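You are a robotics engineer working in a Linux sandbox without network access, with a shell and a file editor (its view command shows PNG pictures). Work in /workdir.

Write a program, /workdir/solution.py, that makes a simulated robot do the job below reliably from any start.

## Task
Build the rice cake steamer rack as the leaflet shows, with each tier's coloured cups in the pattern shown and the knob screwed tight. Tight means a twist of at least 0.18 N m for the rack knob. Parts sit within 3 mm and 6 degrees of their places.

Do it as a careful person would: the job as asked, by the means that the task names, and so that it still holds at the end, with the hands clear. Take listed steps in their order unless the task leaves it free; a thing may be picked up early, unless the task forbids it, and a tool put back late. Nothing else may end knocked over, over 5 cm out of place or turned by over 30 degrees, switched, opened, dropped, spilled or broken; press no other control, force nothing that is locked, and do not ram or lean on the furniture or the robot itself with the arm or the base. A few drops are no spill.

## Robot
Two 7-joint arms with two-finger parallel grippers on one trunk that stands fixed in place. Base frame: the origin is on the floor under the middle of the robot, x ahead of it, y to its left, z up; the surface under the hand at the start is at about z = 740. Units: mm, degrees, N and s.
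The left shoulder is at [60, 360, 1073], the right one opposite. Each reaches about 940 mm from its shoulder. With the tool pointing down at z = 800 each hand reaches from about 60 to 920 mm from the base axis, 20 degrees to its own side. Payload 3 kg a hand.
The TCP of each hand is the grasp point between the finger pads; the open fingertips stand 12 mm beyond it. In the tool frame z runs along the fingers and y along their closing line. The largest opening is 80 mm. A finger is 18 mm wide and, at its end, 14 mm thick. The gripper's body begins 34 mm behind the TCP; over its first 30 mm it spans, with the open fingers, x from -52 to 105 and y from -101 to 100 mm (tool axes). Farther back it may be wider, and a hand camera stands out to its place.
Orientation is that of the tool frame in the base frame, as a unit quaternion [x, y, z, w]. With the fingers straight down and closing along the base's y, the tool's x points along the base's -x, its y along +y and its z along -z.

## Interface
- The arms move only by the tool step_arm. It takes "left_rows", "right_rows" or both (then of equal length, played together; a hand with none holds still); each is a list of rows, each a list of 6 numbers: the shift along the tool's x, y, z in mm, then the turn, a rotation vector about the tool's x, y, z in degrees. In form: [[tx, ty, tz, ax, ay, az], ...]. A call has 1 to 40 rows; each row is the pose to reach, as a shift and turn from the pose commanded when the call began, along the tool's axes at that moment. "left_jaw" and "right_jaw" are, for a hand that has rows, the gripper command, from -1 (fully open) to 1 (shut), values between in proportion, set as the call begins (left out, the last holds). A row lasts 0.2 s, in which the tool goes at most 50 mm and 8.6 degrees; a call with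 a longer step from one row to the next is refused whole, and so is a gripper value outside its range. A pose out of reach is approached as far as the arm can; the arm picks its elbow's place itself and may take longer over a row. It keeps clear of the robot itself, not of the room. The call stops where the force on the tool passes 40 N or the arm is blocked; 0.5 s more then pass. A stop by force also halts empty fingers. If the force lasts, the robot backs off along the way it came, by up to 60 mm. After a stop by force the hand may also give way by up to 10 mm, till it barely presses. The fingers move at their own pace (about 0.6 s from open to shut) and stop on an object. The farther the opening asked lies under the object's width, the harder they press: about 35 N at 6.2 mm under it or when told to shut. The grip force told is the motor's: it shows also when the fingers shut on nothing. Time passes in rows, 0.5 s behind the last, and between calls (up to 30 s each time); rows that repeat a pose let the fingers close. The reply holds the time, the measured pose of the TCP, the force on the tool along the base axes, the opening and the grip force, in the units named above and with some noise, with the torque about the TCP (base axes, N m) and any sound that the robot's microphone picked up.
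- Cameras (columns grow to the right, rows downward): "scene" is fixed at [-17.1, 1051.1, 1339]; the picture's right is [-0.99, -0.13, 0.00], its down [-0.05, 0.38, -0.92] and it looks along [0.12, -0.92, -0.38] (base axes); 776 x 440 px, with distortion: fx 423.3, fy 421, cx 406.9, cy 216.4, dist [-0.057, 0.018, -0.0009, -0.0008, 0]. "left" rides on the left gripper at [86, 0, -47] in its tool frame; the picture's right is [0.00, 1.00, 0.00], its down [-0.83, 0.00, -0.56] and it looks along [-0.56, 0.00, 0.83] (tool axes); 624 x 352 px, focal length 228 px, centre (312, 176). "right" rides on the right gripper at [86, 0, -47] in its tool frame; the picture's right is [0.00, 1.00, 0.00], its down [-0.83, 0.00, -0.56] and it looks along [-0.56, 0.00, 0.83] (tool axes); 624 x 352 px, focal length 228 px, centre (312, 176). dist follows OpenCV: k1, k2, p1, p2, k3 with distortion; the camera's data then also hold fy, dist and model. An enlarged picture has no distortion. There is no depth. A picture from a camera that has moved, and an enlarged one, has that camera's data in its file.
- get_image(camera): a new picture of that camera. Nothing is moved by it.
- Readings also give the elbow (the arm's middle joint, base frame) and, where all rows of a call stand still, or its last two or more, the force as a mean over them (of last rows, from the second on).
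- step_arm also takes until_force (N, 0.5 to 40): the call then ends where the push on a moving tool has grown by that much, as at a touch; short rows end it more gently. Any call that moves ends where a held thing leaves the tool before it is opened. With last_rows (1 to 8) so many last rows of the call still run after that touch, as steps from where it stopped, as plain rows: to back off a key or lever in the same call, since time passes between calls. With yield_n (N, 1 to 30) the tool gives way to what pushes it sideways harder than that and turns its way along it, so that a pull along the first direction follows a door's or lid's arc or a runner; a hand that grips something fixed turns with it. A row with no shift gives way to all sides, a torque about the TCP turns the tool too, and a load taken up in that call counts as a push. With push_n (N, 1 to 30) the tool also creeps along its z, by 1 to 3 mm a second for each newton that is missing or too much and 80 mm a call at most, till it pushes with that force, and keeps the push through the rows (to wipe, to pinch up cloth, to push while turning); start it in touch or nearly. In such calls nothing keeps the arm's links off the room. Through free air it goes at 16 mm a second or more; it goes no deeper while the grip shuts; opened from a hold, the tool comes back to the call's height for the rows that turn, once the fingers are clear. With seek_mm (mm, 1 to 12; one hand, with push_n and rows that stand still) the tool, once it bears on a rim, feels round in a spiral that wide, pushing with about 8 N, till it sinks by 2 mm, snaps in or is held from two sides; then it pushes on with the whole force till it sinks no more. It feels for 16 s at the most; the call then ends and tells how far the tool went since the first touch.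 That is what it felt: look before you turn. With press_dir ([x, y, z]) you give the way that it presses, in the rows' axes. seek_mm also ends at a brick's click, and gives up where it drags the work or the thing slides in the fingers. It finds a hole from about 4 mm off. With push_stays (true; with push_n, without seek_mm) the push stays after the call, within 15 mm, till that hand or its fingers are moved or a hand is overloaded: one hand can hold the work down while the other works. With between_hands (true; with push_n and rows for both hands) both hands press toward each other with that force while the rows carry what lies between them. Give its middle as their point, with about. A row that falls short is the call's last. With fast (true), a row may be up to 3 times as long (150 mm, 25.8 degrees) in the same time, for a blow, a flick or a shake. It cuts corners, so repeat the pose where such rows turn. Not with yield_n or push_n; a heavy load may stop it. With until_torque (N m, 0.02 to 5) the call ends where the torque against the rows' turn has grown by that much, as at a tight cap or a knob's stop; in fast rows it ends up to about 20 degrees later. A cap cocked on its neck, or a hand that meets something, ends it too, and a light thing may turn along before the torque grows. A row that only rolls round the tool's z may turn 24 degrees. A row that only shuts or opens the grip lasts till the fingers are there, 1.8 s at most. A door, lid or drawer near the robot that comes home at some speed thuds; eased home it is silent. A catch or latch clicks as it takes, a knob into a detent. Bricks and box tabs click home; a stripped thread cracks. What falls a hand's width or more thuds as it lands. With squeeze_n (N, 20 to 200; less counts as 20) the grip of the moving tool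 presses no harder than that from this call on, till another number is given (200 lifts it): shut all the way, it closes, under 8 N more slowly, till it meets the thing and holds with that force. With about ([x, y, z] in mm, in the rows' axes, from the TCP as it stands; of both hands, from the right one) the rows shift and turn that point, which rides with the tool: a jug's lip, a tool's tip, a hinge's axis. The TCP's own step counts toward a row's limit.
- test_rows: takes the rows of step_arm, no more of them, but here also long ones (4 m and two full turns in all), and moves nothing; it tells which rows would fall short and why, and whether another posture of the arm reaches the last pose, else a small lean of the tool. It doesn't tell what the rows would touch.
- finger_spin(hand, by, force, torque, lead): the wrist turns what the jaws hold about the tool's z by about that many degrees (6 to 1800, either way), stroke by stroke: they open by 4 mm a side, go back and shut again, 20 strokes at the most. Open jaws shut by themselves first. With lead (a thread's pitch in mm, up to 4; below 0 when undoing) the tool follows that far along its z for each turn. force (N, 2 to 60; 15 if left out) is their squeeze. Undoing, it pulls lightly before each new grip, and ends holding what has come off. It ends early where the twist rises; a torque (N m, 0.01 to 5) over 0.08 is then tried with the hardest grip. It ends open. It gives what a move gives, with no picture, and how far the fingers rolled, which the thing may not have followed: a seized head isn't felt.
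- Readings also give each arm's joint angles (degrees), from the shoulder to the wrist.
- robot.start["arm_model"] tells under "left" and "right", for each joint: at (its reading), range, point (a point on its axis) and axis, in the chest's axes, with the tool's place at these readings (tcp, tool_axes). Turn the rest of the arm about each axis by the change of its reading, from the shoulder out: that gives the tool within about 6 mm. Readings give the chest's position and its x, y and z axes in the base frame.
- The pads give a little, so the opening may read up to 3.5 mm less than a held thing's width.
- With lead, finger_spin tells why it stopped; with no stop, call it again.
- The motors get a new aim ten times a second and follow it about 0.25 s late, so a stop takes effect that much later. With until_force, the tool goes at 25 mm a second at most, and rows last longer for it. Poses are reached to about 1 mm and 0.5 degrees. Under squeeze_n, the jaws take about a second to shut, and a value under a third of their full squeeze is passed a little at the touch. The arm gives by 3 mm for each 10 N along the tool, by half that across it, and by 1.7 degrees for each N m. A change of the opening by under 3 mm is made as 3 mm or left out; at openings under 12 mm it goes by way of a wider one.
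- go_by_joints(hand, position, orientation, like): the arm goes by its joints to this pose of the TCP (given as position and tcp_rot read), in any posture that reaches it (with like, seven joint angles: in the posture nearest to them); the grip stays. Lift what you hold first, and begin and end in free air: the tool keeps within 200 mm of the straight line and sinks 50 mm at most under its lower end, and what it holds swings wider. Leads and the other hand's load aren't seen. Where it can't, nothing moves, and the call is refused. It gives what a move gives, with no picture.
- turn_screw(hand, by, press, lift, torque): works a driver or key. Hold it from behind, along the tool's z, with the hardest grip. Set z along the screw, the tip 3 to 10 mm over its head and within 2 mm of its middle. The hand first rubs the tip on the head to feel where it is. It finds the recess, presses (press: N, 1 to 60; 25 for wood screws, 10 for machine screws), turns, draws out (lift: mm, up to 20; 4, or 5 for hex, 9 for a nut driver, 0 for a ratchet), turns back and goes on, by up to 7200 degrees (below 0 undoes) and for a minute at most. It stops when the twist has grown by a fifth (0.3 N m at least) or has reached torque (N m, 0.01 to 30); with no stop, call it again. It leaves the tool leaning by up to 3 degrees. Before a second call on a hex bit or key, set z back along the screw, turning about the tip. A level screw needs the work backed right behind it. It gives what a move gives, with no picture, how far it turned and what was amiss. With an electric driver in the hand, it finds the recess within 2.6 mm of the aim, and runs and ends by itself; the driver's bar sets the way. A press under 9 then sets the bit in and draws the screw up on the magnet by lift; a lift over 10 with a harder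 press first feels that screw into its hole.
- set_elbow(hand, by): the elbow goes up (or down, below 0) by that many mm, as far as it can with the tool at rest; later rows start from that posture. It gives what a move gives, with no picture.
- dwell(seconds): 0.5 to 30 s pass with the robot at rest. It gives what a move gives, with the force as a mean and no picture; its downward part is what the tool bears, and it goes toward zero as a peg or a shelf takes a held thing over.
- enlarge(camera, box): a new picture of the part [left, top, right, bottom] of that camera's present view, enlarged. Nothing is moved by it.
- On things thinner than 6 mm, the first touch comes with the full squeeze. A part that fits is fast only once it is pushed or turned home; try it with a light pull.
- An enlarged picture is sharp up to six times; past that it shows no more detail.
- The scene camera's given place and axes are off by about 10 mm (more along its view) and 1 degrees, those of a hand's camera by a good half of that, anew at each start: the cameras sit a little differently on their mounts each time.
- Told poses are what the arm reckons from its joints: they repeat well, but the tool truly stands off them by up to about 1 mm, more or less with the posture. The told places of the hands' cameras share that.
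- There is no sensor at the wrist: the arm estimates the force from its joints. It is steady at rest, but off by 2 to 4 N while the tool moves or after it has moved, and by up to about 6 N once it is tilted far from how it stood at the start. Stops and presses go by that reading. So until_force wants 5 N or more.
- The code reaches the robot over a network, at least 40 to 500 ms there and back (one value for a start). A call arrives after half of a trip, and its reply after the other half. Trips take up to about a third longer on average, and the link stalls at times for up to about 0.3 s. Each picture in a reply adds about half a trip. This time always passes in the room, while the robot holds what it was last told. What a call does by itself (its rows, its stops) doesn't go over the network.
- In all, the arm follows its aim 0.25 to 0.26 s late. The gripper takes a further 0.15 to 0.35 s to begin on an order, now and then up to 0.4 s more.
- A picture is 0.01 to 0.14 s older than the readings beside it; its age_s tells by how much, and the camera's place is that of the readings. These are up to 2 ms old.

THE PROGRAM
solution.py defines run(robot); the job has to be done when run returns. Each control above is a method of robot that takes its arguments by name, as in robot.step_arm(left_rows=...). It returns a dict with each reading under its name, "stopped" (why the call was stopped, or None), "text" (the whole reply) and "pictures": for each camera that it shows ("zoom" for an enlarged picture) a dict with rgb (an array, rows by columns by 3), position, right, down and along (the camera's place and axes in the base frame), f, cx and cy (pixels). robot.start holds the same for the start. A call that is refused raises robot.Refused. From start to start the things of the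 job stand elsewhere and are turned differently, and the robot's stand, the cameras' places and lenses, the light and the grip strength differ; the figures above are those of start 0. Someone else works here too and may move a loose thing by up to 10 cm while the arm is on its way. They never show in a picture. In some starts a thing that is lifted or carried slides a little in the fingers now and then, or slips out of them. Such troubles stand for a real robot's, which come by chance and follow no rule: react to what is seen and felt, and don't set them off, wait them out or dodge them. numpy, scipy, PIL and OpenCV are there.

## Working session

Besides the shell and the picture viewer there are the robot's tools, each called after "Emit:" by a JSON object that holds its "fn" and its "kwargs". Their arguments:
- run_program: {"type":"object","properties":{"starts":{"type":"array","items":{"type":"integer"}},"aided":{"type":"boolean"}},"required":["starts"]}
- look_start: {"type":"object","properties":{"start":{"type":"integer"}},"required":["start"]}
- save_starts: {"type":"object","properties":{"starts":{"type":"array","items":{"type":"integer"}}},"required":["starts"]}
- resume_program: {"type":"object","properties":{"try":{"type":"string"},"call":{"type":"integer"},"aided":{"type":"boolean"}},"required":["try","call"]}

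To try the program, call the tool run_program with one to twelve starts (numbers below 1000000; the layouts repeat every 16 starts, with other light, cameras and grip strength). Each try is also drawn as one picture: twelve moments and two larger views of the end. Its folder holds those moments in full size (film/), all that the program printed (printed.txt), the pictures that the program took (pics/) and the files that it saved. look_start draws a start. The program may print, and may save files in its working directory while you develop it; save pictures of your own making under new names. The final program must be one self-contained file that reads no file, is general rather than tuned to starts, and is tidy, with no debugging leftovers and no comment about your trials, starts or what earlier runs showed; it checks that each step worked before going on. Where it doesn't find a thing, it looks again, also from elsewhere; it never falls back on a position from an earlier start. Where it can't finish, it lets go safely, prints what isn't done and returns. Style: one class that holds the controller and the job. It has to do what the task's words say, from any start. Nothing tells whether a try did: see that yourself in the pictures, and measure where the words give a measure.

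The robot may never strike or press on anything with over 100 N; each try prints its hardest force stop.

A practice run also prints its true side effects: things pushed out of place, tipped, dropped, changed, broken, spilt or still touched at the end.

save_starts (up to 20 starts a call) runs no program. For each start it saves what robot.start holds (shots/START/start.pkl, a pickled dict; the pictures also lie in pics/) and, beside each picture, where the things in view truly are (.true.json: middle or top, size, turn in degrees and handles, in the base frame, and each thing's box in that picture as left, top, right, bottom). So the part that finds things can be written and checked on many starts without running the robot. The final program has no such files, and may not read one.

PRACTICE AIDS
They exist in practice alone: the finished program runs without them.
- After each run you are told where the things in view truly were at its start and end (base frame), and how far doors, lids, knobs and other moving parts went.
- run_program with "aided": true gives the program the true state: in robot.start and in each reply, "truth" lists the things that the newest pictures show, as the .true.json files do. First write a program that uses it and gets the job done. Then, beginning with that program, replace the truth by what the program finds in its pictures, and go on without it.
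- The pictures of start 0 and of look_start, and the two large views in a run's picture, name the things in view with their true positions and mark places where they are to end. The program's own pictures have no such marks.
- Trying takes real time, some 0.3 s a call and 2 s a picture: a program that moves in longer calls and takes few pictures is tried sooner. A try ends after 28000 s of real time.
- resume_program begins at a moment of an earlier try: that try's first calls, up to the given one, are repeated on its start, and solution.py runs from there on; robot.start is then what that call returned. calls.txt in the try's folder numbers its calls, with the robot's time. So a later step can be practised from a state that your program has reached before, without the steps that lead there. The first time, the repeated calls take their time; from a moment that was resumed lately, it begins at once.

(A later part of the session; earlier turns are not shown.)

```bash
cd /workdir && sed -n 520,1010p solution.py
```

```text
def outline(part, eye):
    """Points on the edges of a round part that show from the eye, their tangents, and points on their inner side."""
    shape, axis, tube = KINDS[part.kind], part.R[:, 2], part.kind == 'spacer'
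    squash, foot = getattr(part, 'squash', LEVEL), -axis * shape.length / 2
    side = np.linalg.solve(squash, eye - part.p) - foot
    height = side @ axis
    side += 1e-6 - height * axis
    away = np.linalg.norm(side)
    angles = np.radians(np.arange(-175, 180, 17.5 if tube else 10.0))
    rows = []
    for (z0, r0), (z1, r1) in shape.cones:
        slope = (r1 - r0) / (z1 - z0)
        limit = np.arccos(np.clip((r0 + slope * (height - z0)) / away, -1, 1))
        facing = np.abs(angles) < limit
        for z, r, end_shows in ((z0, r0, height < z0), (z1, r1, height > z1)):
            arcs = [(r, angles[facing != end_shows], (z0 + z1) / 2)]
            if tube and end_shows:
                arcs += [(r, angles[facing], z), (4.7, angles, z)]
            rows += [(radius * c, radius * s, z, -s, c, 0, inner)
                     for radius, arc, inner in arcs for c, s in zip(np.cos(arc), np.sin(arc))]
        if 0.2 < limit < np.pi - 0.2:
            rows += [((r0 + slope * (z - z0)) * c, (r0 + slope * (z - z0)) * s, z, slope * c, slope * s, 1, z)
                     for c, s in ((np.cos(limit), np.sin(limit)), (np.cos(limit), -np.sin(limit)))
                     for z in np.arange(z0 + 2, z1 - 1, 3.0)]
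    rows = np.array(rows)
    for z, r in (end for cone in shape.cones for end in cone):
        t = (z - rows[:, 2]) / (height - rows[:, 2] + 1e-6)
        through = np.linalg.norm(rows[:, :2] + t[:, None] * ([away, 0] - rows[:, :2]), axis=1)
        rows = rows[~np.where(t > 1e-3, (t < 1) & (through < r - 0.05), (through < r - 0.3) & (not tube))]
    frame, foot = np.array([side / away, np.cross(axis, side / away), axis]) @ squash, part.p + foot @ squash
    return foot + rows[:, :3] @ frame, unit(rows[:, 3:6]) @ frame, foot + rows[:, 6:] * frame[2]


def edge_search(view, part, span):
    """Looks across each outline point for the part's edge.

    Gives the points, how their images move with them, and the offset (mm), strength and noise of each edge.
    """
    if not in_frame(view, project(view, part.p), -40):
        return None
    points, tangents, inner = outline(part, view.eye)
    seen = in_sight(view, points)
    if seen.sum() < 12:
        return None
    points, pixels = points[seen], project(view, points[seen])
    along = unit(project(view, points + 0.1 * tangents[seen]) - pixels)
    normal = along[:, ::-1] * [1, -1]
    normal *= np.sign(((pixels - project(view, inner[seen])) * normal).sum(1, keepdims=True))
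    scale = view.f / max((part.p - view.eye) @ view.axes[:, 2], 30)
    n = int(max(2, span * scale))
    ticks = np.arange(-n - 4, n + 5)

    def profile(image):
        across = pixels[:, None] + ticks[None, :, None] * normal[:, None]
        return sum(sample(image, across + k * along[:, None]) for k in (-1.2, 0, 1.2)) / 3

    rgb = profile(view.rgb)
    level = rgb.mean((1, 2))[:, None] + 15
    if part.kind == 'spacer':
        change = rgb[:, 4:-2] - rgb[:, 2:-4]
        response = np.linalg.norm(change - 0.5 * change.mean(2, keepdims=True), axis=2) / level
        strength = np.minimum(response / 0.1, 1)
        merit = strength + 0.3 * response
    else:
        trait = hue_strength(rgb, part.colour) if part.colour else -rgb.mean(2)
        response = np.maximum(trait[:, 2:-4] - trait[:, 4:-2], 0) / level
        like = profile(likeness(view, part.colour))
        drop = np.maximum(like[:, :-6] + like[:, 1:-5] - like[:, 5:-1] - like[:, 6:], 0)
        if not part.colour:     # steel that mirrors something dark is nearly as black as the knob
            drop = np.maximum(drop, like[:, 1:-5] * np.minimum(response / 0.2, 1))
        strength, merit = np.minimum(drop, 1), drop * response
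    peak = (response[:, 1:-1] >= response[:, :-2]) & (response[:, 1:-1] >= response[:, 2:])
    best = (merit[:, 1:-1] * peak * np.exp(-0.5 * (ticks[4:-4] / n) ** 2)).argmax(1)
    k = np.arange(len(points))
    offset = ticks[4:-4][best] + vertex(*(response[k, best + j] for j in range(3)))
    gradient = np.c_[normal, -(normal * (pixels - view.centre)).sum(1) / view.f] @ view.axes.T
    gradient *= view.f / scale / ((points - view.eye) @ view.axes[:, 2:])
    noise = np.full(len(k), max(0.35, 0.6 / scale))
    return points, gradient, offset / scale, strength[k, best + 1] * peak[k, best], noise


def fit_outline(views, guess, spans, slack):
    """Fits a round part to the pictures; slack is the doubt in place, height and tilt."""
    part = changed(guess, quality=0.0)
    prior = 1 / np.array([slack[0], slack[0], slack[1]] + [np.radians(slack[2])] * 3) ** 2
    for span in spans:
        found = [edges for edges in (edge_search(view, part, span) for view in views) if edges]
        if not found:
            return changed(guess, quality=0.0)
        points, gradient, offset, strength, noise = map(np.concatenate, zip(*found))
        J = np.c_[gradient, np.cross(points - part.p, gradient)]
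        so_far, x = np.r_[part.p - guess.p, np.cross(guess.R[:, 2], part.R[:, 2])], np.zeros(6)
        for spread in (0.6, 0.4, 0.25, 0.2):
            weight = strength / (1 + ((offset - J @ x) / np.maximum(noise, spread * span)) ** 2) ** 2 / (2 * noise) ** 2
            x = np.linalg.solve(J.T @ (J * weight[:, None]) + np.diag(prior), J.T @ (weight * offset) - prior * so_far)
        axis = part.R[:, 2]
        part.p, part.R = part.p + x[:3], turned(np.degrees(x[3:] - axis * (x[3:] @ axis))) @ part.R
        part.quality = float(np.mean(strength * (np.abs(offset - J @ x) < 2 * noise)))
    return part


def refit(views, part, slack):
    """A part measured anew near its last pose; its quality is 0.5 or more where the pictures show it there."""
    if part.kind != 'tier':
        spans = (5, 4, 3, 2, 1.5, 1.5)
        fit = fit_outline(views, part, spans, slack)
        return changed(fit, quality=fit.quality - 0.12 * (part.kind == 'spacer'))
    plates = find_plates(views[-1], part.p - TIER_MIDDLE * part.R[:, 2], part.R, 3 * slack[0], slack[1:], 7)
    if not plates:
        return changed(part, quality=0.0)
    return changed(part, p=plates[0].p + TIER_MIDDLE * plates[0].R[:, 2], R=plates[0].R, quality=1.0)


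def refit_resting(views, part):
    """A loose part measured anew: squarely on the table or a board, unless it fits clearly better in another pose."""
    fits, shape = [refit(views, part, (4, 2.5, 6))], KINDS[part.kind]
    for support in (TABLE, TABLE + BOARD) if part.kind != 'tier' else ():
        if tilt_of(part.R) < 45:
            upright = changed(part, p=np.r_[part.p[:2], support + shape.length / 2], R=rz(yaw_of(part.R)))
            fits.append(refit(views, upright, (4, 0.5, 0.2)))
        elif part.kind == 'spacer':
            lying = changed(part, p=np.r_[part.p[:2], support + shape.width / 2], R=rz(heading(part.R[:, 2])) @ ry(90))
            fits.append(refit(views, lying, (4, 0.5, 3)))
    return max(fits, key=lambda fit: fit.quality - 0.05 * (fit is fits[0]))


def refit_held(view, held):
    """A hold measured anew: the part may have slid down or turned between the pads."""
    p, R = view.tool
    squash = R @ CUP_SQUASH @ R.T if held.kind == 'cup' else LEVEL

    def fitted(turn, slide):
        guess = changed(held, p=p + R @ turn @ held.p - slide * UP, R=R @ turn @ held.R, squash=squash)
        return refit([view], guess, (1.5, 1.5, 6))

    fit = fitted(LEVEL, 0)
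    if fit.quality < 0.8:
        others = [fitted(turned(turn), slide) for slide in (0, 4) for turn in (0 * UP, *circle(12, 4))]
        fit = max([fit] + others, key=lambda other: other.quality - 0.08 * (other is not fit))
    return changed(held, p=(fit.p - p) @ R, R=R.T @ fit.R, quality=fit.quality)


def distinct(parts):
    """The parts in their order, without those that repeat an earlier one."""
    return [part for k, part in enumerate(parts) if all(np.linalg.norm(part.p - other.p) > 25 for other in parts[:k])]


def find_round(views, kind, colour, grid, allowed, most):
    """Cups of one colour, or knobs, on the allowed part of a level grid, best first."""
    seen = [in_sight(view, grid) for view in views]
    mean = sum(ok * sample(likeness(view, colour), project(view, grid)) for view, ok in zip(views, seen)) / (sum(seen) + 0.3)
    blur, surround = (2.5, 0.3) if colour else (2.0, 1.0)
    score = allowed * (ndimage.gaussian_filter(mean, blur) - surround * ndimage.gaussian_filter(mean, 8))
    leaning = [(22, azimuth) for azimuth in range(0, 360, 90)]
    fallen = [(75, azimuth) for azimuth in range(0, 360, 45)] + [(180, 0)]
    parts = []
    for at in peaks_of(score, 0.3 if colour else 0.2, most + 4):
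        fits = []
        for handicap, rests in ((0, [(0, 0)]), (0.02, leaning), (0.06, fallen)):
            for lean, azimuth in rests if all(merit < 0.8 for merit, _ in fits) else ():
                guess = Record(kind=kind, colour=colour, p=grid[at], R=rz(azimuth) @ ry(lean))
                fit = fit_outline(views, guess, (10, 7, 5, 4, 3, 2, 2), (15, 6, 15))
                fits.append((fit.quality - handicap, fit))
        best = max(fits, key=lambda pair: pair[0])[1]
        if best.quality > 0.5:
            parts.append(changed(best, merit=best.quality + min(score[at], 0.6)))
    return distinct(sorted(parts, key=lambda part: -part.merit))


def find_spacers(views, region, supports, allowed):
    """What may be the spacer, best first: standing it shows its bore, lying it shows streaks along its length."""
    u, v = np.mgrid[-24:25, -24:25] * 2.0
    guesses = []
    for support in supports:
        grid = plan_grid(region, 2.0, support + 52)
        picture, seen = plan_picture(views, grid)
        rim = np.min([patch_mean(picture.mean(2), np.hypot(u - x, v - y) < 2.1) for x, y, _ in circle(8, 8)], axis=0)
        score = (rim - patch_mean(picture.mean(2), np.hypot(u, v) < 3)) * seen * allowed(grid)
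        guesses += [(grid[at] - 26 * UP, LEVEL, 0.15 * min(score[at], 1)) for at in peaks_of(score, 0.12, 6)]

        grid = plan_grid(region, 2.0, support + 14)
        picture, seen = plan_picture(views, grid)
        (dx, dy), scores = np.gradient(picture.mean(2)), []
        for c, s, _ in circle(1, 24)[:12]:
            along, across = u * c + v * s, v * c - u * s
            streaks = np.sqrt(np.abs(dy * c - dx * s)) - np.sqrt(np.abs(dx * c + dy * s))
            halves = [patch_mean(streaks, (np.abs(along) < 22) & (np.abs(across - 7 * way) < 7)) for way in (-1, 1)]
            beyond = [patch_mean(streaks, (np.abs(along - 40 * way) < 8) & (np.abs(across) < 14)) for way in (-1, 1)]
            scores.append(np.min(halves, 0) - np.maximum(np.max(beyond, 0), 0))
        score, best = np.max(scores, 0) * seen * allowed(grid), np.argmax(scores, 0)
        guesses += [(grid[at] - 3 * UP + rz(15 * best[at]) @ aside, rz(15 * best[at]) @ ry(90), score[at])
                    for at in peaks_of(score, 0.07, 6) for aside in (0 * UP, *circle(6, 6))]
    parts = []
    for p, R, bonus in guesses:
        fit = fit_outline(views, Record(kind='spacer', colour=None, p=p, R=R), (5, 4, 3, 2, 1.5), (6, 1.5, 8))
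        if fit.quality > 0.5:
            parts.append(changed(fit, merit=fit.quality + bonus))
    return distinct(sorted(parts, key=lambda part: -part.merit))


# ---------------------------------------------------------------- the leaflet and the free table

def matched_points(views):
    """Places of printed features that two of the pictures share."""
    sift, found, points = cv2.SIFT_create(contrastThreshold=0.02), [], []
    for view in views:
        keys, marks = sift.detectAndCompute(view.rgb.mean(2).astype(np.uint8), None)
        if len(keys) > 2:
            found.append((view.eye, rays_of(view, np.array([key.pt for key in keys])), marks))
    for k, (eye_a, rays_a, marks_a) in enumerate(found):
        for eye_b, rays_b, marks_b in found[:k]:
            if not 100 < np.linalg.norm(eye_a - eye_b) < 380:
                continue
            for best, second in cv2.BFMatcher().knnMatch(marks_a, marks_b, k=2):
                if best.distance < 0.8 * second.distance:
                    a, b = rays_a[best.queryIdx], rays_b[best.trainIdx]
                    s, t = np.linalg.lstsq(np.c_[a, -b], eye_b - eye_a, rcond=None)[0]
                    if np.linalg.norm(eye_a + s * a - eye_b - t * b) < 3 and min(s, t) > 150:
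                        points.append(eye_a + s * a)
    return np.reshape(points, (-1, 3))


def find_leaflet(views):
    """The leaning leaflet: the middle of its foot, its turn, half its width and points on its face."""
    points = matched_points(views)
    points = points[points[:, 2] > TABLE + 20]
    if len(points) < 25:
        return None
    terms = np.c_[np.ones(len(points)), points[:, 1], points[:, 2] - TABLE]
    trios = np.random.default_rng(0).integers(len(points), size=(300, 3))
    planes = [np.linalg.lstsq(terms[trio], points[trio, 0], rcond=None)[0] for trio in trios]
    on = max((np.abs(terms @ plane - points[:, 0]) < 4 for plane in planes if abs(plane[1]) < 1 and 0 < plane[2] < 1),
             key=np.sum, default=np.zeros(1))
    if on.sum() < 20:
        return None
    x, skew, slope = np.linalg.lstsq(terms[on], points[on, 0], rcond=None)[0]
    R = rz(-np.degrees(np.arctan(skew)))
    along = (points[on] - [x, 0, 0]) @ R[:, 1]
    low, high = np.percentile(along[np.abs(along - np.median(along)) < 350], [1, 99])
    p, half = [x, 0, TABLE] + R[:, 1] * (low + high) / 2, max(LEAFLET_WIDTH - (high - low) / 2, LEAFLET_WIDTH / 2 + 5)
    face = [p + R @ [slope * R[0, 0] * z, y, z]
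            for y in np.linspace(-half, half, 38) for z in np.linspace(0, LEAFLET_HEIGHT, 26)]
    return Record(p=p, R=R, half=half, face=np.array(face))


def flat_spots(views):
    """Spots near the middle of the table, and for each the strongest edge that the pictures show round it."""
    grid = plan_grid((320, 740, -420, 460), 4.0, TABLE + BOARD / 2)
    picture, seen = plan_picture(views, grid)
    edges = np.linalg.norm(np.gradient(cv2.GaussianBlur(picture, (0, 0), 1.0), axis=(0, 1)), axis=(0, 3))
    rough = ndimage.maximum_filter(edges + ~seen, 19)
    return grid[10:-10:4, 10:-10:4].reshape(-1, 3) - BOARD / 2 * UP, rough[10:-10:4, 10:-10:4].ravel()


# ---------------------------------------------------------------- the job

class RackBuilder:
    """Finds the parts and builds the rack, one hand at a time. A setback raises RuntimeError and leads to a new survey."""

    def __init__(self, robot):
        self.robot, self.readings = robot, robot.start
        self.hand, self.held, self.origins = 'left', None, {kind: [] for kind in KINDS}
        self.told_mount, self.cameras = {}, {}
        for hand in SIDES:
            (p, R), (eye, axes) = self.pose(hand), camera_pose(robot.start['pictures'][hand])
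            self.told_mount[hand] = (eye - p) @ R, R.T @ axes
        self.rack = self.leaflet = self.spots = None
        self.loose, self.doubted, self.unreached, self.blocked = [], [], [], []
        self.surveys, self.screwed, self.tight = 0, 0.0, False

        def seat(kind, height, colour=None, ring=0):
            offset = height * UP + (RING_CIRCLE * rz(60 * ring)[:, 0] if colour else 0)
            return Record(kind=kind, colour=colour, offset=offset, ring=ring, filled=False)

        self.lower = [seat('cup', 15, colour, ring) for ring, colour in enumerate(LOWER_PATTERN)]
        self.upper = [seat('cup', TIER_RISE + 14, colour, ring) for ring, colour in enumerate(UPPER_PATTERN)]
        self.spacer, self.tier, self.knob = seat('spacer', 27), seat('tier', TIER_RISE + TIER_MIDDLE), seat('knob', 113)
        self.steps = {'lower cups': self.lower, 'spacer': [self.spacer], 'tier': [self.tier],
                      'upper cups': self.upper, 'knob': [self.knob]}
        self.seats = sum(self.steps.values(), [])

    def run(self):
        finished, progress = False, []
        while not finished and len(progress) < SETBACKS and progress.count(max(progress, default=0)) < SETBACKS_IN_A_ROW:
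            finished = self.attempt(self.let_go, self.survey, self.build)
            progress.append(sum(seat.filled for seat in self.seats))
        for _ in range(3):
            if self.attempt(self.let_go, lambda: self.use(None)):
                break
        undone = [name for name, seats in self.steps.items() if not all(seat.filled for seat in seats)]
        undone += ['tightening the knob'] * (not self.tight)
        print('The rack is built.' if finished else f"Not done: {', '.join(undone) or 'the last check'}.")

    def attempt(self, *actions):
        try:
            for action in actions:
                action()
        except (RuntimeError, ValueError, self.robot.Refused) as setback:
            print('Setback:', setback)
            return False
        return True

    def build(self):
        for seats in self.steps.values():
            empty = [seat for seat in seats if not seat.filled]
            # The far rings come first: with no neighbours yet, the hand may come at them from any side.
            for seat in sorted(empty, key=lambda seat: -apart(self.part_in(seat).p, SHOULDERS['left'])):
                self.fill(seat)
            if empty:
                self.inspect()
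            if self.tier.filled and not self.knob.filled:
                self.align_tier()
        if not self.tight:
            self.screw_knob()
            self.inspect()
        if not self.tight:
            raise RuntimeError('the knob is not screwed all the way down')

    # ------------------------------------------------------------ moving

    def pose(self, hand=None):
        hand = hand or self.hand
        return np.array(self.readings[f'{hand}_position'], float), Rotation.from_quat(self.readings[f'{hand}_tcp_rot']).as_matrix()

    def reading(self, name):
        return self.readings[f'{self.hand}_{name}']

    def twist(self):
        return posture(self.hand, *self.pose())[5]

    def step(self, rows, gap=None, **options):
        """Plays rows with the hand at work; gives the reason if it was stopped."""
        if gap is not None:
            options[f'{self.hand}_jaw'] = float(np.clip(1 - gap / 40, -1, 1))
        self.readings = self.robot.step_arm(**{f'{self.hand}_rows': np.array(rows, float).tolist()}, **options)
        if self.held and self.reading('finger_gap') < KINDS[self.held.kind].width / 2:
            kind, self.held = self.held.kind, None
            raise RuntimeError(f'the {kind} slipped out of the fingers')
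        return self.readings['stopped']

    def follow(self, poses, leeway=12, **options):
        """Goes through the poses; tells whether a guarded move met something."""
        for first in range(0, len(poses), 40):
            (p, R), part = self.pose(), poses[first:first + 40]
            stopped = self.step([[*(q - p) @ R, *rotation_vector(R.T @ Q)] for q, Q in part], **options)
            if stopped and 'until_force' in options:
                return True
            if stopped:
                raise RuntimeError(f'the {self.hand} arm was {stopped}')
            if np.linalg.norm(self.pose()[0] - part[-1][0]) > leeway or angle_between(self.pose()[1], part[-1][1]) > leeway / 2:
                self.unreached.append((self.hand, *poses[-1]))
                raise RuntimeError(f'the {self.hand} arm fell short')
        return False

    def move(self, p, R, step=12, leeway=12):
        self.follow(paced(*line(self.hand, self.pose(), (p, R)), step), leeway)

    def settle(self, p, R, within=0.3):
        for _ in range(5):
            if np.linalg.norm(self.pose()[0] - p) < within and angle_between(self.pose()[1], R) < 0.5:
                break
            self.move(p, R)

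    def touch(self, p, R, step=3):
        """Goes gently towards a pose; tells whether it met something. A stop far from it may be noise and has to repeat."""
        for _ in range(4):
            before = self.pose()
            met = self.follow(paced(*line(self.hand, before, (p, R)), step), until_force=6)
            if not met or min(np.linalg.norm(self.pose()[0] - q) for q in (p, before[0])) < 6:
                break
        return met

    def roll(self, angle, step, **options):
        angles = np.linspace(0, angle, int(abs(angle) / step) + 2)[1:]
        return self.step([[0, 0, 0, 0, 0, a] for a in [*angles, angle]], **options)

    def lifted(self, p, R):
        """The poses raised, where need be, till the hand and its load pass over the rack."""
        ceiling = TABLE + BOARD + BASE_HEIGHT + ROD_TOP + 14 + 23 * self.knob.filled
        height = np.maximum(p[..., 2], ceiling + depth_below(R, hand_boxes(64, self.held)))
        return p + np.multiply.outer(height - p[..., 2], UP), R

    def rise(self):
        """Lifts the hand over the rack. Where the arm cannot go straight up, it also draws towards easier ground."""
        for aside in (0, 0, 40, 40, 0):
            p, R = self.lifted(*self.pose())
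            if p[2] < self.pose()[0][2] + 4:
                return
            self.move(p + aside * unit([500, 200 * SIDES[self.hand], p[2]] - p), R, 20, leeway=np.inf)
        raise RuntimeError(f'the {self.hand} hand cannot rise')

    def travel(self, p, R, gap=None):
        """Goes to a pose, or above it, high over the rack and clear of the leaflet."""
        self.rise()
        a, b = posture(self.hand, *self.pose()), posture(self.hand, *self.lifted(p, R))
        boxes, routes = hand_boxes(80, self.held), []
        for radius, height in ((np.inf, 0), (560, 0), (420, 0), (520, TABLE + 330)):
            corners = [a, *(np.r_[min(q[0], radius), q[1], max(q[2], height), q[3:]] for q in (a, b)), b]
            legs = [self.lifted(*swing(self.hand, u, v)) for u, v in zip(corners, corners[1:]) if (u != v).any()]
            poses = [pose for leg in legs for pose in paced(*leg, 42)]
            room = clearance(*map(np.array, zip(*poses)), boxes, self.leaflet.face) if self.leaflet and poses else [0]
            routes.append((min(room), poses))
            if min(room) >= min(room[0], room[-1]) - 1:
                routes = routes[-1:]
                break
        self.follow(max(routes, key=lambda route: route[0])[1], gap=gap)

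    def use(self, hand):
        """Parks the other hand, or both. An upper arm that has wound round over many moves is unwound there."""
        for other, side in SIDES.items():
            parking = np.array([400, 560 * side, TABLE + 320])
            wound = abs(self.readings[f'{other}_joint angles'][2]) > 40
            if wound or other != hand and np.linalg.norm(self.pose(other)[0] - parking) > 30:
                self.hand = other
                self.travel(parking, DOWN)
            if wound:
                self.readings = self.robot.go_by_joints(hand=other, position=parking.tolist(), orientation=[0, 1, 0, 0],
                                                        like=PARKED_JOINTS)
        self.hand = hand or self.hand

    def hands(self):
        return sorted(SIDES, key=lambda hand: hand != self.hand)

    def shut(self, kind, wider=0):
        self.step([[0] * 6], gap=0, squeeze_n=KINDS[kind].squeeze)
        if abs(self.reading('finger_gap') - KINDS[kind].width - wider) > 4:
            raise RuntimeError(f'the fingers did not close on the {kind}')

    def open(self, gap):
        self.held = None
        self.step([[0] * 6], gap=gap)

    # ------------------------------------------------------------ looking

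    def look(self, zoom=1, at=None):
        """A picture from the hand at work, enlarged about its middle or about a place."""
        if zoom == 1:
            picture = self.robot.get_image(camera=self.hand)['pictures'][self.hand]
        else:
            whole = self.robot.start['pictures'][self.hand]
            size, middle = np.array(whole['rgb'].shape[1::-1]), np.array([whole['cx'], whole['cy']])
            if at is not None:
                (p, R), (eye, axes) = self.pose(), self.told_mount[self.hand]
                q = ((at - p) @ R - eye) @ axes
                middle = middle + whole['f'] * q[:2] / q[2]
            half = size / 2 / zoom
            middle = np.clip(middle, half, size - half)
            picture = self.robot.enlarge(camera=self.hand, box=np.r_[middle - half, middle + half].tolist())['pictures']['zoom']
        told = camera_pose(picture)
        R = told[1] @ self.told_mount[self.hand][1].T
        view = Record(hand=self.hand, told=told, tool=(told[0] - R @ self.told_mount[self.hand][0], R),
                      gap=self.reading('finger_gap'), raw=np.asarray(picture['rgb'], np.float32),
                      f=picture['f'], centre=np.array([picture['cx'], picture['cy']]) - 0.5)
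        return correct(view, self.cameras.get(self.hand, UNCALIBRATED))

    def look_from(self, p, R, zoom=1):
        """A picture from this pose, or from the nearest that the arm reaches with ease."""
        far = reach(self.hand, *self.lifted(p, R))
        outward = unit((p - SHOULDERS[self.hand]) * [1, 1, 0])
        self.travel(p + 1.2 * (np.clip(far, 240, 690) - far) * outward, R)
        return self.look(zoom)

    def look_at_rack(self, bearing, elevation, distance, zoom=1):
        top = self.top_plate()
        return self.look_from(*look_pose(top, heading(top - SHOULDERS[self.hand]) + bearing, elevation, distance), zoom)

    def survey(self):
        """Looks over the whole table with both hands, each time from somewhat different places."""
        aside = 40 * min(self.surveys, 1) * rz(130.0 * self.surveys)[:, 0]
        self.surveys += 1
        R, views = ry(19) @ DOWN, []
        for hand in self.hands():
            self.use(hand)
            for x, y in SURVEY_EYES:
                views.append(self.look_from([x, y * SIDES[hand], TABLE + 390] + aside - R @ CAMERA, R))
        self.leaflet = self.leaflet or find_leaflet(views)
        if len(self.cameras) < len(SIDES):
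            self.calibrate_cameras(views)
            views = [correct(view, self.cameras[view.hand]) for view in views]
        self.leaflet = find_leaflet(views) or self.leaflet
        if not self.leaflet and self.surveys < 3:
            raise RuntimeError('the leaflet is not in sight')
        close_views = self.check_seats() if self.surveys > 1 else []
        self.spots = flat_spots(views)
        self.find_loose(views, close_views)

    def calibrate_cameras(self, views):
        places = [Record(p=np.r_[plate.p[:2], TABLE + BASE_HEIGHT], yaw=yaw_of(plate.R))
                  for plate in sorted(survey_plates(views), key=lambda plate: plate.bore)]
        for hand in [hand for hand in self.hands() if hand not in self.cameras]:
```

```bash
cd /workdir && sed -n 1010,1510p solution.py
```

```text
        for hand in [hand for hand in self.hands() if hand not in self.cameras]:
            self.use(hand)
            camera, self.rack, disagreement = calibrate(self.find_base(places))
            if disagreement > 2:
                raise RuntimeError('the pictures of the base disagree')
            self.cameras[hand], places = camera, [self.rack]
        self.rack.yaw = self.rack.base_yaw = -90 + wrap(self.rack.yaw + 90, 60)

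    def find_base(self, places):
        """Close sightings of the base: the first plate at one of the places that does not show the tier's bore."""
        for place in places:
            self.rack = place
            sightings = [plate for look in CALIBRATION_LOOKS
                         if (plate := sight_base(self.look_at_rack(*look, zoom=1.8), place))]
            enough = len(sightings) >= len(CALIBRATION_LOOKS) - (self.surveys > 1)
            if enough and np.mean([shows_bore(plate) for plate in sightings]) < 0.35:
                return sightings
        raise RuntimeError('the base is not in sight')

    def clear_of_leaflet(self, points, margin=0):
        """Which points are not under or behind the leaflet."""
        if not self.leaflet:
            return np.full(points.shape[:-1], True)
        local = (points - self.leaflet.p) @ self.leaflet.R
        return (local[..., 0] < -5 - margin) | (np.abs(local[..., 1]) > self.leaflet.half + margin)

    def open_table(self, points, margin=0):
        return (apart(points, self.rack.p) > 105 + margin) & self.clear_of_leaflet(points, margin)

    def on_rack(self, part):
        return apart(part.p, self.rack.p) < (185 if part.kind == 'tier' else 100)

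    def vacant(self, points, margin=0):
        """Which points are on the open table and clear of the loose parts."""
        free = self.open_table(points, margin)
        for part in self.loose:
            free &= apart(points, part.p) > margin + (95 if part.kind == 'tier' else 30)
        return free

    def find_loose(self, views, close_views):
        """Finds the parts that the empty seats still need, on the table or astray on the rack."""
        def keep(parts, count, doubt=0.0):
            for part in parts:
                part.merit -= 0.15 * sum(apart(part.p, p) < 30 for p in self.doubted)
            parts = distinct(sorted(parts, key=lambda part: -part.merit))
            self.loose += [part for k, part in enumerate(parts[:count + 2]) if k < count or part.merit > parts[0].merit - doubt]

        self.loose = []
        if not self.tier.filled:
            plates = [plate for plate in survey_plates(views) if self.open_table(plate.p)] or self.fallen_tier(views + close_views)
            keep([Record(kind='tier', colour=None, p=plate.p + TIER_MIDDLE * plate.R[:, 2], R=plate.R, merit=plate.bore)
                  for plate in plates], 1)
        table = plan_grid(WORK_AREA, 4.0, TABLE + 18)
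        rack = plan_grid(around(self.rack.p, 130), 4.0, self.top_plate()[2] + 19)
        astray = apart(rack, self.rack.p) < 105
        for seat in self.upper + [self.knob] if self.tier.filled else self.lower:
            astray &= ~(seat.filled & (apart(rack, self.part_in(seat).p) < 25))
        for kind, colour in [('cup', colour) for colour in HUES] + [('knob', None)]:
            count = sum((seat.kind, seat.colour, seat.filled) == (kind, colour, False) for seat in self.seats)
            if count:
                found = find_round(views, kind, colour, table, self.open_table(table) if colour else self.vacant(table), count)
                if close_views and len(found) < count:
                    found += [part for part in find_round(close_views, kind, colour, rack, astray, count)
                              if not any(seat.filled and np.linalg.norm(self.part_in(seat).p - part.p) < 8 for seat in self.seats)]
                keep(found, count)
        if not self.spacer.filled:
            spacers = find_spacers(views, WORK_AREA, (TABLE, TABLE + BOARD), self.vacant)
            for part in spacers:            # the fringe of the table is seen less sharply and has other things on it
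                part.merit -= max(apart(part.p, self.rack.p) - 350, 0) / 1500
            if close_views and all(part.merit < 0.8 for part in spacers):
                spacers += self.fallen_spacers(views + close_views)
            keep(spacers, 1, doubt=0.12)

    def fallen_tier(self, views):
        """The plate of a tier that leans on the rack or on another part, if there is one."""
        points = dot_places(views)
        of_base = (apart(points, self.rack.p) < 95) & (np.abs(points[:, 2] - self.rack.p[2]) < 3)
        low = (points[:, 2] > TABLE + 4) & (points[:, 2] < TABLE + 170)
        plates = leaning_plates(views, points[low & ~of_base & self.clear_of_leaflet(points)])
        return [changed(plate, bore=shows_bore(plate)) for plate in plates[:1]]

    def fallen_spacers(self, views):
        """What may be the spacer on the base, in or on its cups, or on the loose tier."""
        plates = [(self.rack.p, (1, 29))] + [(part.p - TIER_MIDDLE * UP, (0, 6)) for part in self.loose if part.kind == 'tier']
        return [part for p, heights in plates
                for part in find_spacers(views, around(p, 140), p[2] + np.array(heights), lambda grid: apart(grid, p) < 105)
                if part.merit > 0.7 and apart(part.p, p) > 12]

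    def notice_newcomers(self, view, part):
        """Adds cups that have come to stand near a part since the survey; tells whether there are any."""
        grid = plan_grid(around(part.p, 130), 4.0, TABLE + 18)
        allowed = self.vacant(grid, 10) & self.open_table(grid, 25)
        found = [cup for colour in HUES for cup in find_round([view], 'cup', colour, grid, allowed, 1)
                 if cup.quality > 0.65 and self.vacant(cup.p, 10)]
        self.loose += found
        return bool(found)

    def forget(self, part):
        self.loose = [other for other in self.loose if other.kind != part.kind or np.linalg.norm(other.p - part.p) > 15]

    def give_up_on(self, part):
        self.forget(part)
        self.doubted.append(part.p)

    # ------------------------------------------------------------ the rack

    def top_plate(self):
        return self.rack.p + TIER_RISE * self.tier.filled * UP

    def part_in(self, seat):
        """The part as it is to sit."""
        return Record(kind=seat.kind, colour=seat.colour, p=self.rack.p + rz(self.rack.yaw) @ seat.offset,
                      R=rz(self.rack.yaw + 60 * seat.ring))

    def plate_at(self, view, p, radius):
        plates = find_plates(view, p, rz(self.rack.yaw), radius, (1.0, 0.25))
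        return next((plate for plate in plates if abs(plate.p[2] - p[2]) < 4), None)

    def track_rack(self, view, radius):
        """Measures the rack anew by its top plate; tells whether the picture shows that within the radius."""
        plate = self.plate_at(view, self.top_plate(), radius)
        if plate:
            turn = wrap(yaw_of(plate.R) - self.rack.yaw, 60)
            if not self.tier.filled or apart(plate.p, self.rack.p) > 8:
                self.rack.base_yaw += turn
            self.rack.p, self.rack.yaw = np.r_[plate.p[:2], self.rack.p[2]], self.rack.yaw + turn
        return bool(plate)

    def find_rack(self):
        """Looks for the rack from two sides, and from farther off if need be; gives the pictures that show it as it stands."""
        views, aside = [], (15, 0, -15)[self.surveys % 3]
        for bearing, elevation, distance in INSPECTION_LOOKS + CALIBRATION_LOOKS + INSPECTION_LOOKS:
            view, before = self.look_at_rack(bearing + aside, elevation, distance), self.rack.p
            if self.spacer.filled and not self.tier.filled and not self.held:       # it may have slid home by itself
                self.tier.filled = bool(self.plate_at(view, before + TIER_RISE * UP, 14))
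            if self.track_rack(view, 140):
                views = views * bool(apart(before, self.rack.p) < 4) + [view]
            if len(views) == 2:
                return views
        raise RuntimeError('the rack is not in sight')

    def sits(self, views, seat, sunk=0.0):
        """Whether the pictures show the right part upright in the seat."""
        ideal = self.part_in(seat)
        p = ideal.p - sunk * UP
        fit = refit(views, changed(ideal, p=p), (4, 3, 5))
        return bool(fit.quality > 0.45 and apart(fit.p, p) < 3.2 and abs(fit.p[2] - p[2]) < 3.5 and tilt_of(fit.R) < 6.5)

    def check_seats(self):
        """Finds the rack and notes which of the seats in sight are rightly filled; gives the pictures."""
        views = self.find_rack()
        for seat in self.upper if self.tier.filled else self.lower + [self.spacer]:
            seat.filled = self.sits(views, seat)
        if self.tier.filled:
            screwed_down = self.sits(views, self.knob, THREAD)
            self.knob.filled = self.screwed > 0 or screwed_down or self.sits(views, self.knob)
            self.tight = self.tight and screwed_down
        return views

    def inspect(self):
        filled = [seat for seat in self.seats if seat.filled]
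        self.check_seats()
        for seat in filled:
            if not seat.filled:
                raise RuntimeError(f'a {seat.kind} is not in its place')

    # ------------------------------------------------------------ planning

    def obstacles(self, leaving_out=()):
        parts = [part for part in self.loose if all(np.linalg.norm(part.p - other.p) > 15 for other in leaving_out)]
        parts += [self.part_in(seat) for seat in self.seats if seat.filled]
        parts.append(Record(kind='base', p=self.rack.p + (KINDS['base'].length / 2 - BASE_HEIGHT) * UP, R=LEVEL))
        return np.vstack([COLUMNS, *map(points_of, parts)] + ([self.leaflet.face] if self.leaflet else []))

    def best_pose(self, hand, hold, target, gap, obstacles, extra=0.0):
        """The easiest pose in which a hand has this hold of a part at the target; the part may be spun about its axis."""
        R = target.R @ rz(SPINS) @ hold.R.T
        p, boxes = target.p - R @ hold.p, hand_boxes(gap)
        reaches = np.array([reach(hand, p + height * UP, R) for height in (0, 60, max(TABLE + 180 - target.p[2], 0))])
        near, far, twist, lean = reaches.min(0), reaches.max(0), np.abs(posture(hand, p, R)[:, 5]), tilt_of(R @ DOWN)
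        lowest, bend, across = p[:, 2] - depth_below(R, boxes), wrist_bend(hand, p, R), wrist_room(hand, p, R)
        strains = [(270 - near) / 25, (far - 670) / 20, (twist / 110) ** 2, lean / 22, (5 - bend) / 12, (285 - across) / 15,
                   (TABLE + BOARD + 5 - lowest) / 4]
        cost = extra + (np.maximum(strains, 0) ** 2).sum(0)
        floor = min(TABLE + BOARD + 1, points_of(target)[:, 2].min() - 1)
        ok = (near > 215) & (far < 715) & (twist < 140) & (lean < 75) & (bend > -24) & (across > 235) & (lowest > floor)
        for grasp in self.blocked:
            ok &= (np.linalg.norm(p - grasp.p, axis=1) > 8) | (np.abs(R[..., 1] @ grasp.R[:, 1]) < 0.9)
        room, away = np.zeros(len(p)), apart(obstacles, target.p)
        room[ok] = clearance(p[ok], R[ok], boxes, obstacles[(away > 6) & (away < 320)])     # the rod goes inside a part
        cost = np.where(room > 0.4, cost + (np.maximum(14 - room, 0) / 5) ** 2, np.inf)
        for other, q, Q in self.unreached:
            cost += ((other == hand) & (apart(p, q) < 70)) * (5 + 20 * (angle_between(R, Q) < 30))
        if hand == self.hand and apart(self.pose()[0], target.p) < 40:
            cost += angle_between(R, self.pose()[1]) / 10
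        best = cost.argmin()
        return Record(p=p[best], R=R[best], cost=cost[best])

    def plan(self, parts, targets, holds=None):
        """The hand, hold and part for the easiest way to bring one of the parts to one of the targets, if there is any."""
        shape = KINDS[parts[0].kind]
        if parts[0].kind == 'spacer':
            parts = parts + [changed(part, R=part.R @ ry(180)) for part in parts]
        at_target, at_part = self.obstacles(parts), [self.obstacles([part]) for part in parts]
        best = Record(cost=np.inf)
        for hand in self.hands():
            for hold in holds or holds_of(parts[0].kind):
                change, release, wide = 2.5 * (hand != self.hand) + hold.cost, shape.release + hold.wider, shape.open + hold.wider
                put = min((self.best_pose(hand, hold, target, release, at_target).cost for target in targets), default=np.inf)
                for part, obstacles in zip(parts, at_part) if change + put < best.cost else ():
                    for gap in (wide, wide - 7):
                        take = self.best_pose(hand, hold, part, gap, obstacles, extra=4.0 * (gap < wide))
                        if change + put + take.cost < best.cost:
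                            best = Record(hand=hand, hold=hold, part=part, gap=gap, cost=change + put + take.cost)
        return best if best.cost < np.inf else None

    def plan_aside(self, parts):
        """A plan to stand one of the parts on a free place or, failing that, to lay a spacer there."""
        if not parts:
            return None
        plan = self.plan(parts, self.free_targets(parts[0].kind))
        return plan if plan or parts[0].kind != 'spacer' else self.plan(parts, self.lying_targets(), flat_holds())

    def target_for(self, seat):
        """Where the part for a seat is let go."""
        part = self.part_in(seat)
        return changed(part, p=part.p + SPACER_SLIDE * (seat is self.spacer) * UP)

    def free_targets(self, kind):
        """Flat, free places near the rack to stand a part on; the tier goes back to where it lay."""
        spots, rough = self.spots
        cost = np.where(self.vacant(spots, 50), rough + 1e-4 * apart(spots, self.rack.p), np.inf)
        targets = []
        while kind != 'tier' and len(targets) < 6 and cost.min() < np.inf:
            spot = spots[cost.argmin()]
            cost[apart(spots, spot) < 70] = np.inf
            targets.append(Record(kind=kind, p=spot + KINDS[kind].length / 2 * UP, R=LEVEL))
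        return targets or self.origins[kind]

    def lying_targets(self):
        """Ways to lay the spacer on a free place, those first from which it goes most easily to the rod."""
        def cost(target):
            plan = self.plan([target], [self.target_for(self.spacer)])
            return plan.cost if plan else np.inf

        targets = [changed(spot, p=np.r_[spot.p[:2], TABLE + KINDS['spacer'].width / 2], R=rz(yaw) @ ry(90))
                   for spot in self.free_targets('spacer') for yaw in (0, 60, 120)]
        return [changed(target, R=rz(flip) @ target.R) for target in sorted(targets, key=cost)[:4] for flip in (0, 180)]

    def pose_over(self, seat, hold):
        askew = 30.0 * (SPINS % 60 > 0) * (seat is self.tier and hold is self.held)
        pose = self.best_pose(self.hand, hold, self.target_for(seat), KINDS[seat.kind].release, self.obstacles(), askew)
        if pose.cost == np.inf:
            raise RuntimeError(f'the {seat.kind} cannot be put in place as it is held')
        return pose.p, pose.R

    # ------------------------------------------------------------ handling

    def fill(self, seat):
        """Brings a part to the seat.

        One that cannot go there in one grip is first stood on the table, as is one astray on the rack or in the way.
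        """
        for _ in range(8):
            astray = [part for part in self.loose if self.on_rack(part)][:1]
            wanted = [part for part in self.loose if (part.kind, part.colour) == (seat.kind, seat.colour)]
            parts = astray or (wanted if seat.kind == 'cup' else wanted[:1])
            if not parts:
                raise RuntimeError(f"no {' '.join(filter(None, (seat.colour, seat.kind)))} is in sight and in reach")
            direct = None if astray else self.plan(parts, [self.target_for(seat)])
            neighbours = [part for part in self.loose if part.kind == 'cup' and 15 < apart(part.p, parts[0].p) < 90]
            plan = direct or self.plan_aside(parts) or self.plan_aside(neighbours)
            if not plan:
                if not self.blocked:
                    self.give_up_on(parts[0])
                self.blocked.clear()                    # with no other grasp left, a blocked one is tried again
                continue
            self.use(plan.hand)
            if direct and seat is self.tier:
                self.hover_over(seat, plan.hold)        # once held, the tier hides the base
            if self.pick(plan):
                if direct:
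                    return self.place(seat)
                self.put_down()
        raise RuntimeError(f'the {seat.kind} would not go to its place')

    def grasp_pose(self, plan, part):
        """The pose that grips the part, with the place from which the fingers come down on it."""
        pose = self.best_pose(self.hand, plan.hold, part, plan.gap, self.obstacles([part]))
        return changed(pose, hover=pose.p + 55 * unit(UP - pose.R[2, 1] * pose.R[:, 1]))

    def pick(self, plan):
        """Takes the planned part; gives False, with nothing touched, if things there are not as they were."""
        part, grasp = plan.part, self.grasp_pose(plan, plan.part)
        if grasp.cost == np.inf:
            return False
        self.travel(grasp.hover, grasp.R, gap=plan.gap)
        views = [self.look()]
        crowded = self.notice_newcomers(views[0], part)
        fit = refit_resting(views, part)
        if fit.quality > 0.4 and not crowded:
            self.move(grasp.hover, grasp.R)
            views.append(self.look(1 if part.kind == 'tier' else 2, fit.p))
            fit = refit_resting(views, changed(fit, R=part.R))
        if fit.quality < 0.5:
            self.give_up_on(part)
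            return False
        self.forget(part)
        self.loose.insert(0, fit)
        grasp = self.grasp_pose(plan, fit)
        if crowded or grasp.cost == np.inf:
            return False
        if angle_between(grasp.R, self.pose()[1]) > 25:
            self.travel(grasp.hover, grasp.R)
        self.settle(grasp.hover, grasp.R, 1.0)
        if not self.touch(grasp.p, grasp.R):
            self.settle(grasp.p, grasp.R, 0.5)
        elif np.linalg.norm(self.pose()[0] - grasp.p) > 5:
            self.blocked.append(grasp)
            raise RuntimeError(f'the hand met something on its way to the {part.kind}')
        self.blocked.clear()
        p, R = self.pose()
        self.shut(part.kind, plan.hold.wider)
        self.forget(fit)
        if not self.on_rack(fit):
            self.origins[fit.kind] = [fit]
        self.held = changed(fit, p=((fit.p - p) @ R) * [1, 0, 1], R=R.T @ fit.R if part.kind == 'tier' else plan.hold.R,
                            wider=plan.hold.wider, flat=abs(plan.hold.R[2, 2]) < 0.1)
        self.rise()
        return True

    def measure_hold(self, view):
        fit = refit_held(view, self.held)
        if fit.quality > 0.45:
            self.held = fit

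    def carried(self):
        """The held part in the base frame."""
        p, R = self.pose()
        return changed(self.held, p=p + R @ self.held.p, R=R @ self.held.R)

    def hover_over(self, seat, hold):
        """Brings the hand over a seat and measures the rack from there, or else from the side; gives the picture."""
        self.travel(*self.pose_over(seat, hold))
        view = self.look()
        if not (self.held and seat is self.tier) and not self.track_rack(view, 14):
            self.find_rack()
            self.travel(*self.pose_over(seat, hold if not self.held else self.held))
            view = self.look()
        return view

    def place(self, seat):
        for _ in range(3):
            self.measure_hold(self.hover_over(seat, self.held))
            p, R = self.pose_over(seat, self.held)
            if angle_between(R, self.pose()[1]) > 12:
                continue
            if (self.lower_into_ring if seat.kind == 'cup' else self.lower_onto_rod)(seat, p, R):
                break
        else:
            raise RuntimeError(f'the {seat.kind} did not go home')
        self.open(KINDS[seat.kind].release)
        seat.filled = True
        self.rise()
        if seat.kind == 'cup':
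            view = self.look()
            self.track_rack(view, 14)
            if not self.sits([view], seat):
                self.inspect()

    def lower_into_ring(self, seat, p, R):
        """Lowers the held cup; tells whether its foot is down in the ring. On the ring's edge it would turn in the pads."""
        self.settle(*self.lifted(p, R), 2.0)
        self.settle(p + 22 * UP, R, 0.5)
        self.touch(p + 0.3 * UP, R)
        self.measure_hold(self.look())
        cup, ideal = self.carried(), self.part_in(seat)
        return bool(apart(foot_of(cup), ideal.p) < 3.5 and cup.p[2] < ideal.p[2] + 3 and tilt_of(cup.R) < 8)

    def lower_onto_rod(self, seat, p, R):
        """Threads the held part onto the rod, feeling for it if the part lands on its top; tells whether it went home."""
        meeting = p + (self.rack.p[2] + ROD_TOP - foot_of(self.target_for(seat))[2]) * UP

        def sunk(depth, step):
            met = self.touch(np.r_[self.pose()[0][:2], meeting[2] - depth], R, step)
            return meeting[2] - self.pose()[0][2], met

        self.settle(*self.lifted(p, R), 2.0)
        self.settle(meeting + 5 * UP, R)
        if sunk(5.5, 2)[0] < 3.5:
            self.step([[0] * 6] * 3, push_n=8, seek_mm=4, press_dir=(-UP @ self.pose()[1]).tolist())
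            if meeting[2] - self.pose()[0][2] < 3.5:
                return False
        home = meeting[2] - p[2]
        depth, met = sunk(home + 5 * (seat is not self.spacer), 4)
        return abs(depth - home) < 3.5 and (met or seat is self.spacer)

    def put_down(self):
        """Stands the held part on a free place, or lays it there if it is held flat."""
        kind, release = self.held.kind, KINDS[self.held.kind].release + self.held.wider
        self.rise()
        self.measure_hold(self.look())
        obstacles, targets = self.obstacles(), self.lying_targets() if self.held.flat else self.free_targets(kind)
        poses = [self.best_pose(self.hand, self.held, target, release, obstacles, k / 2) for k, target in enumerate(targets)]
        pose = min(poses, key=lambda pose: pose.cost)
        if pose.cost == np.inf:
            R = rz(heading(targets[0].p - SHOULDERS[self.hand])) @ DOWN
            pose = Record(p=np.r_[targets[0].p[:2], TABLE + depth_below(R, hand_boxes(64, self.held))], R=R)
        self.travel(pose.p, pose.R)
        if not self.touch(pose.p + (BOARD + 4) * UP, pose.R):
            self.touch(pose.p - 4 * UP, pose.R, 1.2)
        self.loose.insert(0, self.carried())
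        self.open(release)
        self.rise()

    def let_go(self):
        if self.held:
            self.put_down()
        elif self.reading('gripper_force') > 5:
            self.open(self.reading('finger_gap') + 10)
        self.rise()

    # ------------------------------------------------------------ turning things on the rod

    def straddle(self, kind, height, twist):
        """Brings the open fingers straight down round a part on the rod; gives the pose."""
        self.use(min(SIDES, key=lambda hand: abs(reach(hand, self.rack.p + height * UP, DOWN) - 480) + 100 * (hand != self.hand)))
        R = rz(middle_yaw(self.hand, heading(self.rack.p - SHOULDERS[self.hand])) + twist) @ DOWN
        self.travel(self.rack.p + height * UP, R, gap=KINDS[kind].release)
        if not self.track_rack(self.look(), 14):
            raise RuntimeError('the rack is no longer where it was')
        p = self.rack.p + height * UP
        self.settle(*self.lifted(p, R), 1.0)
        if self.touch(p, R):
            raise RuntimeError(f'the hand met something on its way to the {kind}')
        self.settle(p, R)
        return p, R

    def align_tier(self):
        """Turns the tier by its hub till its rings are over those of the base."""
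        for _ in range(3):
            if abs(wrap(self.rack.yaw - self.rack.base_yaw, 60)) < 2.5:
                return
            self.straddle('tier', self.tier.offset[2] + KINDS['tier'].grip + 2, 0)
            self.shut('tier')
            skew = wrap(self.rack.yaw - self.rack.base_yaw, 60)
            self.roll(skew, 3)
            self.rack.yaw -= skew
            self.open(KINDS['tier'].release)
            self.inspect()
        raise RuntimeError('the tier would not line up with the base')

    def press(self, force):
        """Presses down on what the fingers grip, so that the rack does not turn on the table."""
        depth = np.clip((force - self.reading('ft_force')[2]) / 1.9, -16, 16)
        self.step([[0, 0, share * depth, 0, 0, 0] for share in (0.5, 1, 1)])

    def nudge(self, depth=0.0):
        """Turns the hand on by a little; gives the torque read, which any move leaves off by some 0.1 N m."""
        self.step([[0, 0, share * depth, 0, 0, share * NUDGE] for share in (0.5, 1)])
        return self.reading('moment')[2]

    def screw_knob(self):
        """Runs the knob down its thread in long strokes, then nips it up. Only a torque felt there counts as tight."""
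        p, R = self.straddle('knob', self.knob.offset[2] + KINDS['knob'].grip - THREAD / 2, STROKE / 2)
        idle = np.mean([self.nudge() for _ in range(14)])
        for _ in range(24):
            self.roll(self.twist() - STROKE / 2, 22)
            self.settle(p, R, 0.5)
            self.shut('knob')
            start, to_go = self.twist(), 360 * THREAD_TURNS - self.screwed
            if to_go > -10:
                self.press(18)
                self.roll(min(to_go + 25, STROKE), 12, until_torque=0.3)
            else:
                torque = self.nip_up(idle)
                self.tight = bool(torque > TIGHT)
                print(f'The knob takes {torque:.2f} N m.')
            self.screwed += start - self.twist()
            self.press(0)
            self.open(KINDS['knob'].release)
            if self.tight:
                return self.rise()
        raise RuntimeError('the knob does not come tight')

    def nip_up(self, idle):
        """Turns the knob on in small steps, never back, till it is tight; gives the mean torque of the last steps.

        The hand follows the fingers down where they slip, so that the press stays.
        """
        self.press(11)
        torques, slip = [], 0.0
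        while len(torques) < 6 or len(torques) < 12 and np.mean(torques[-6:]) <= TIGHT:
            height = self.pose()[0][2]
            torques.append(self.nudge(slip) - idle)
            slip = height - self.pose()[0][2]
        return np.mean(torques[-6:])


def run(robot):
    RackBuilder(robot).run()
```

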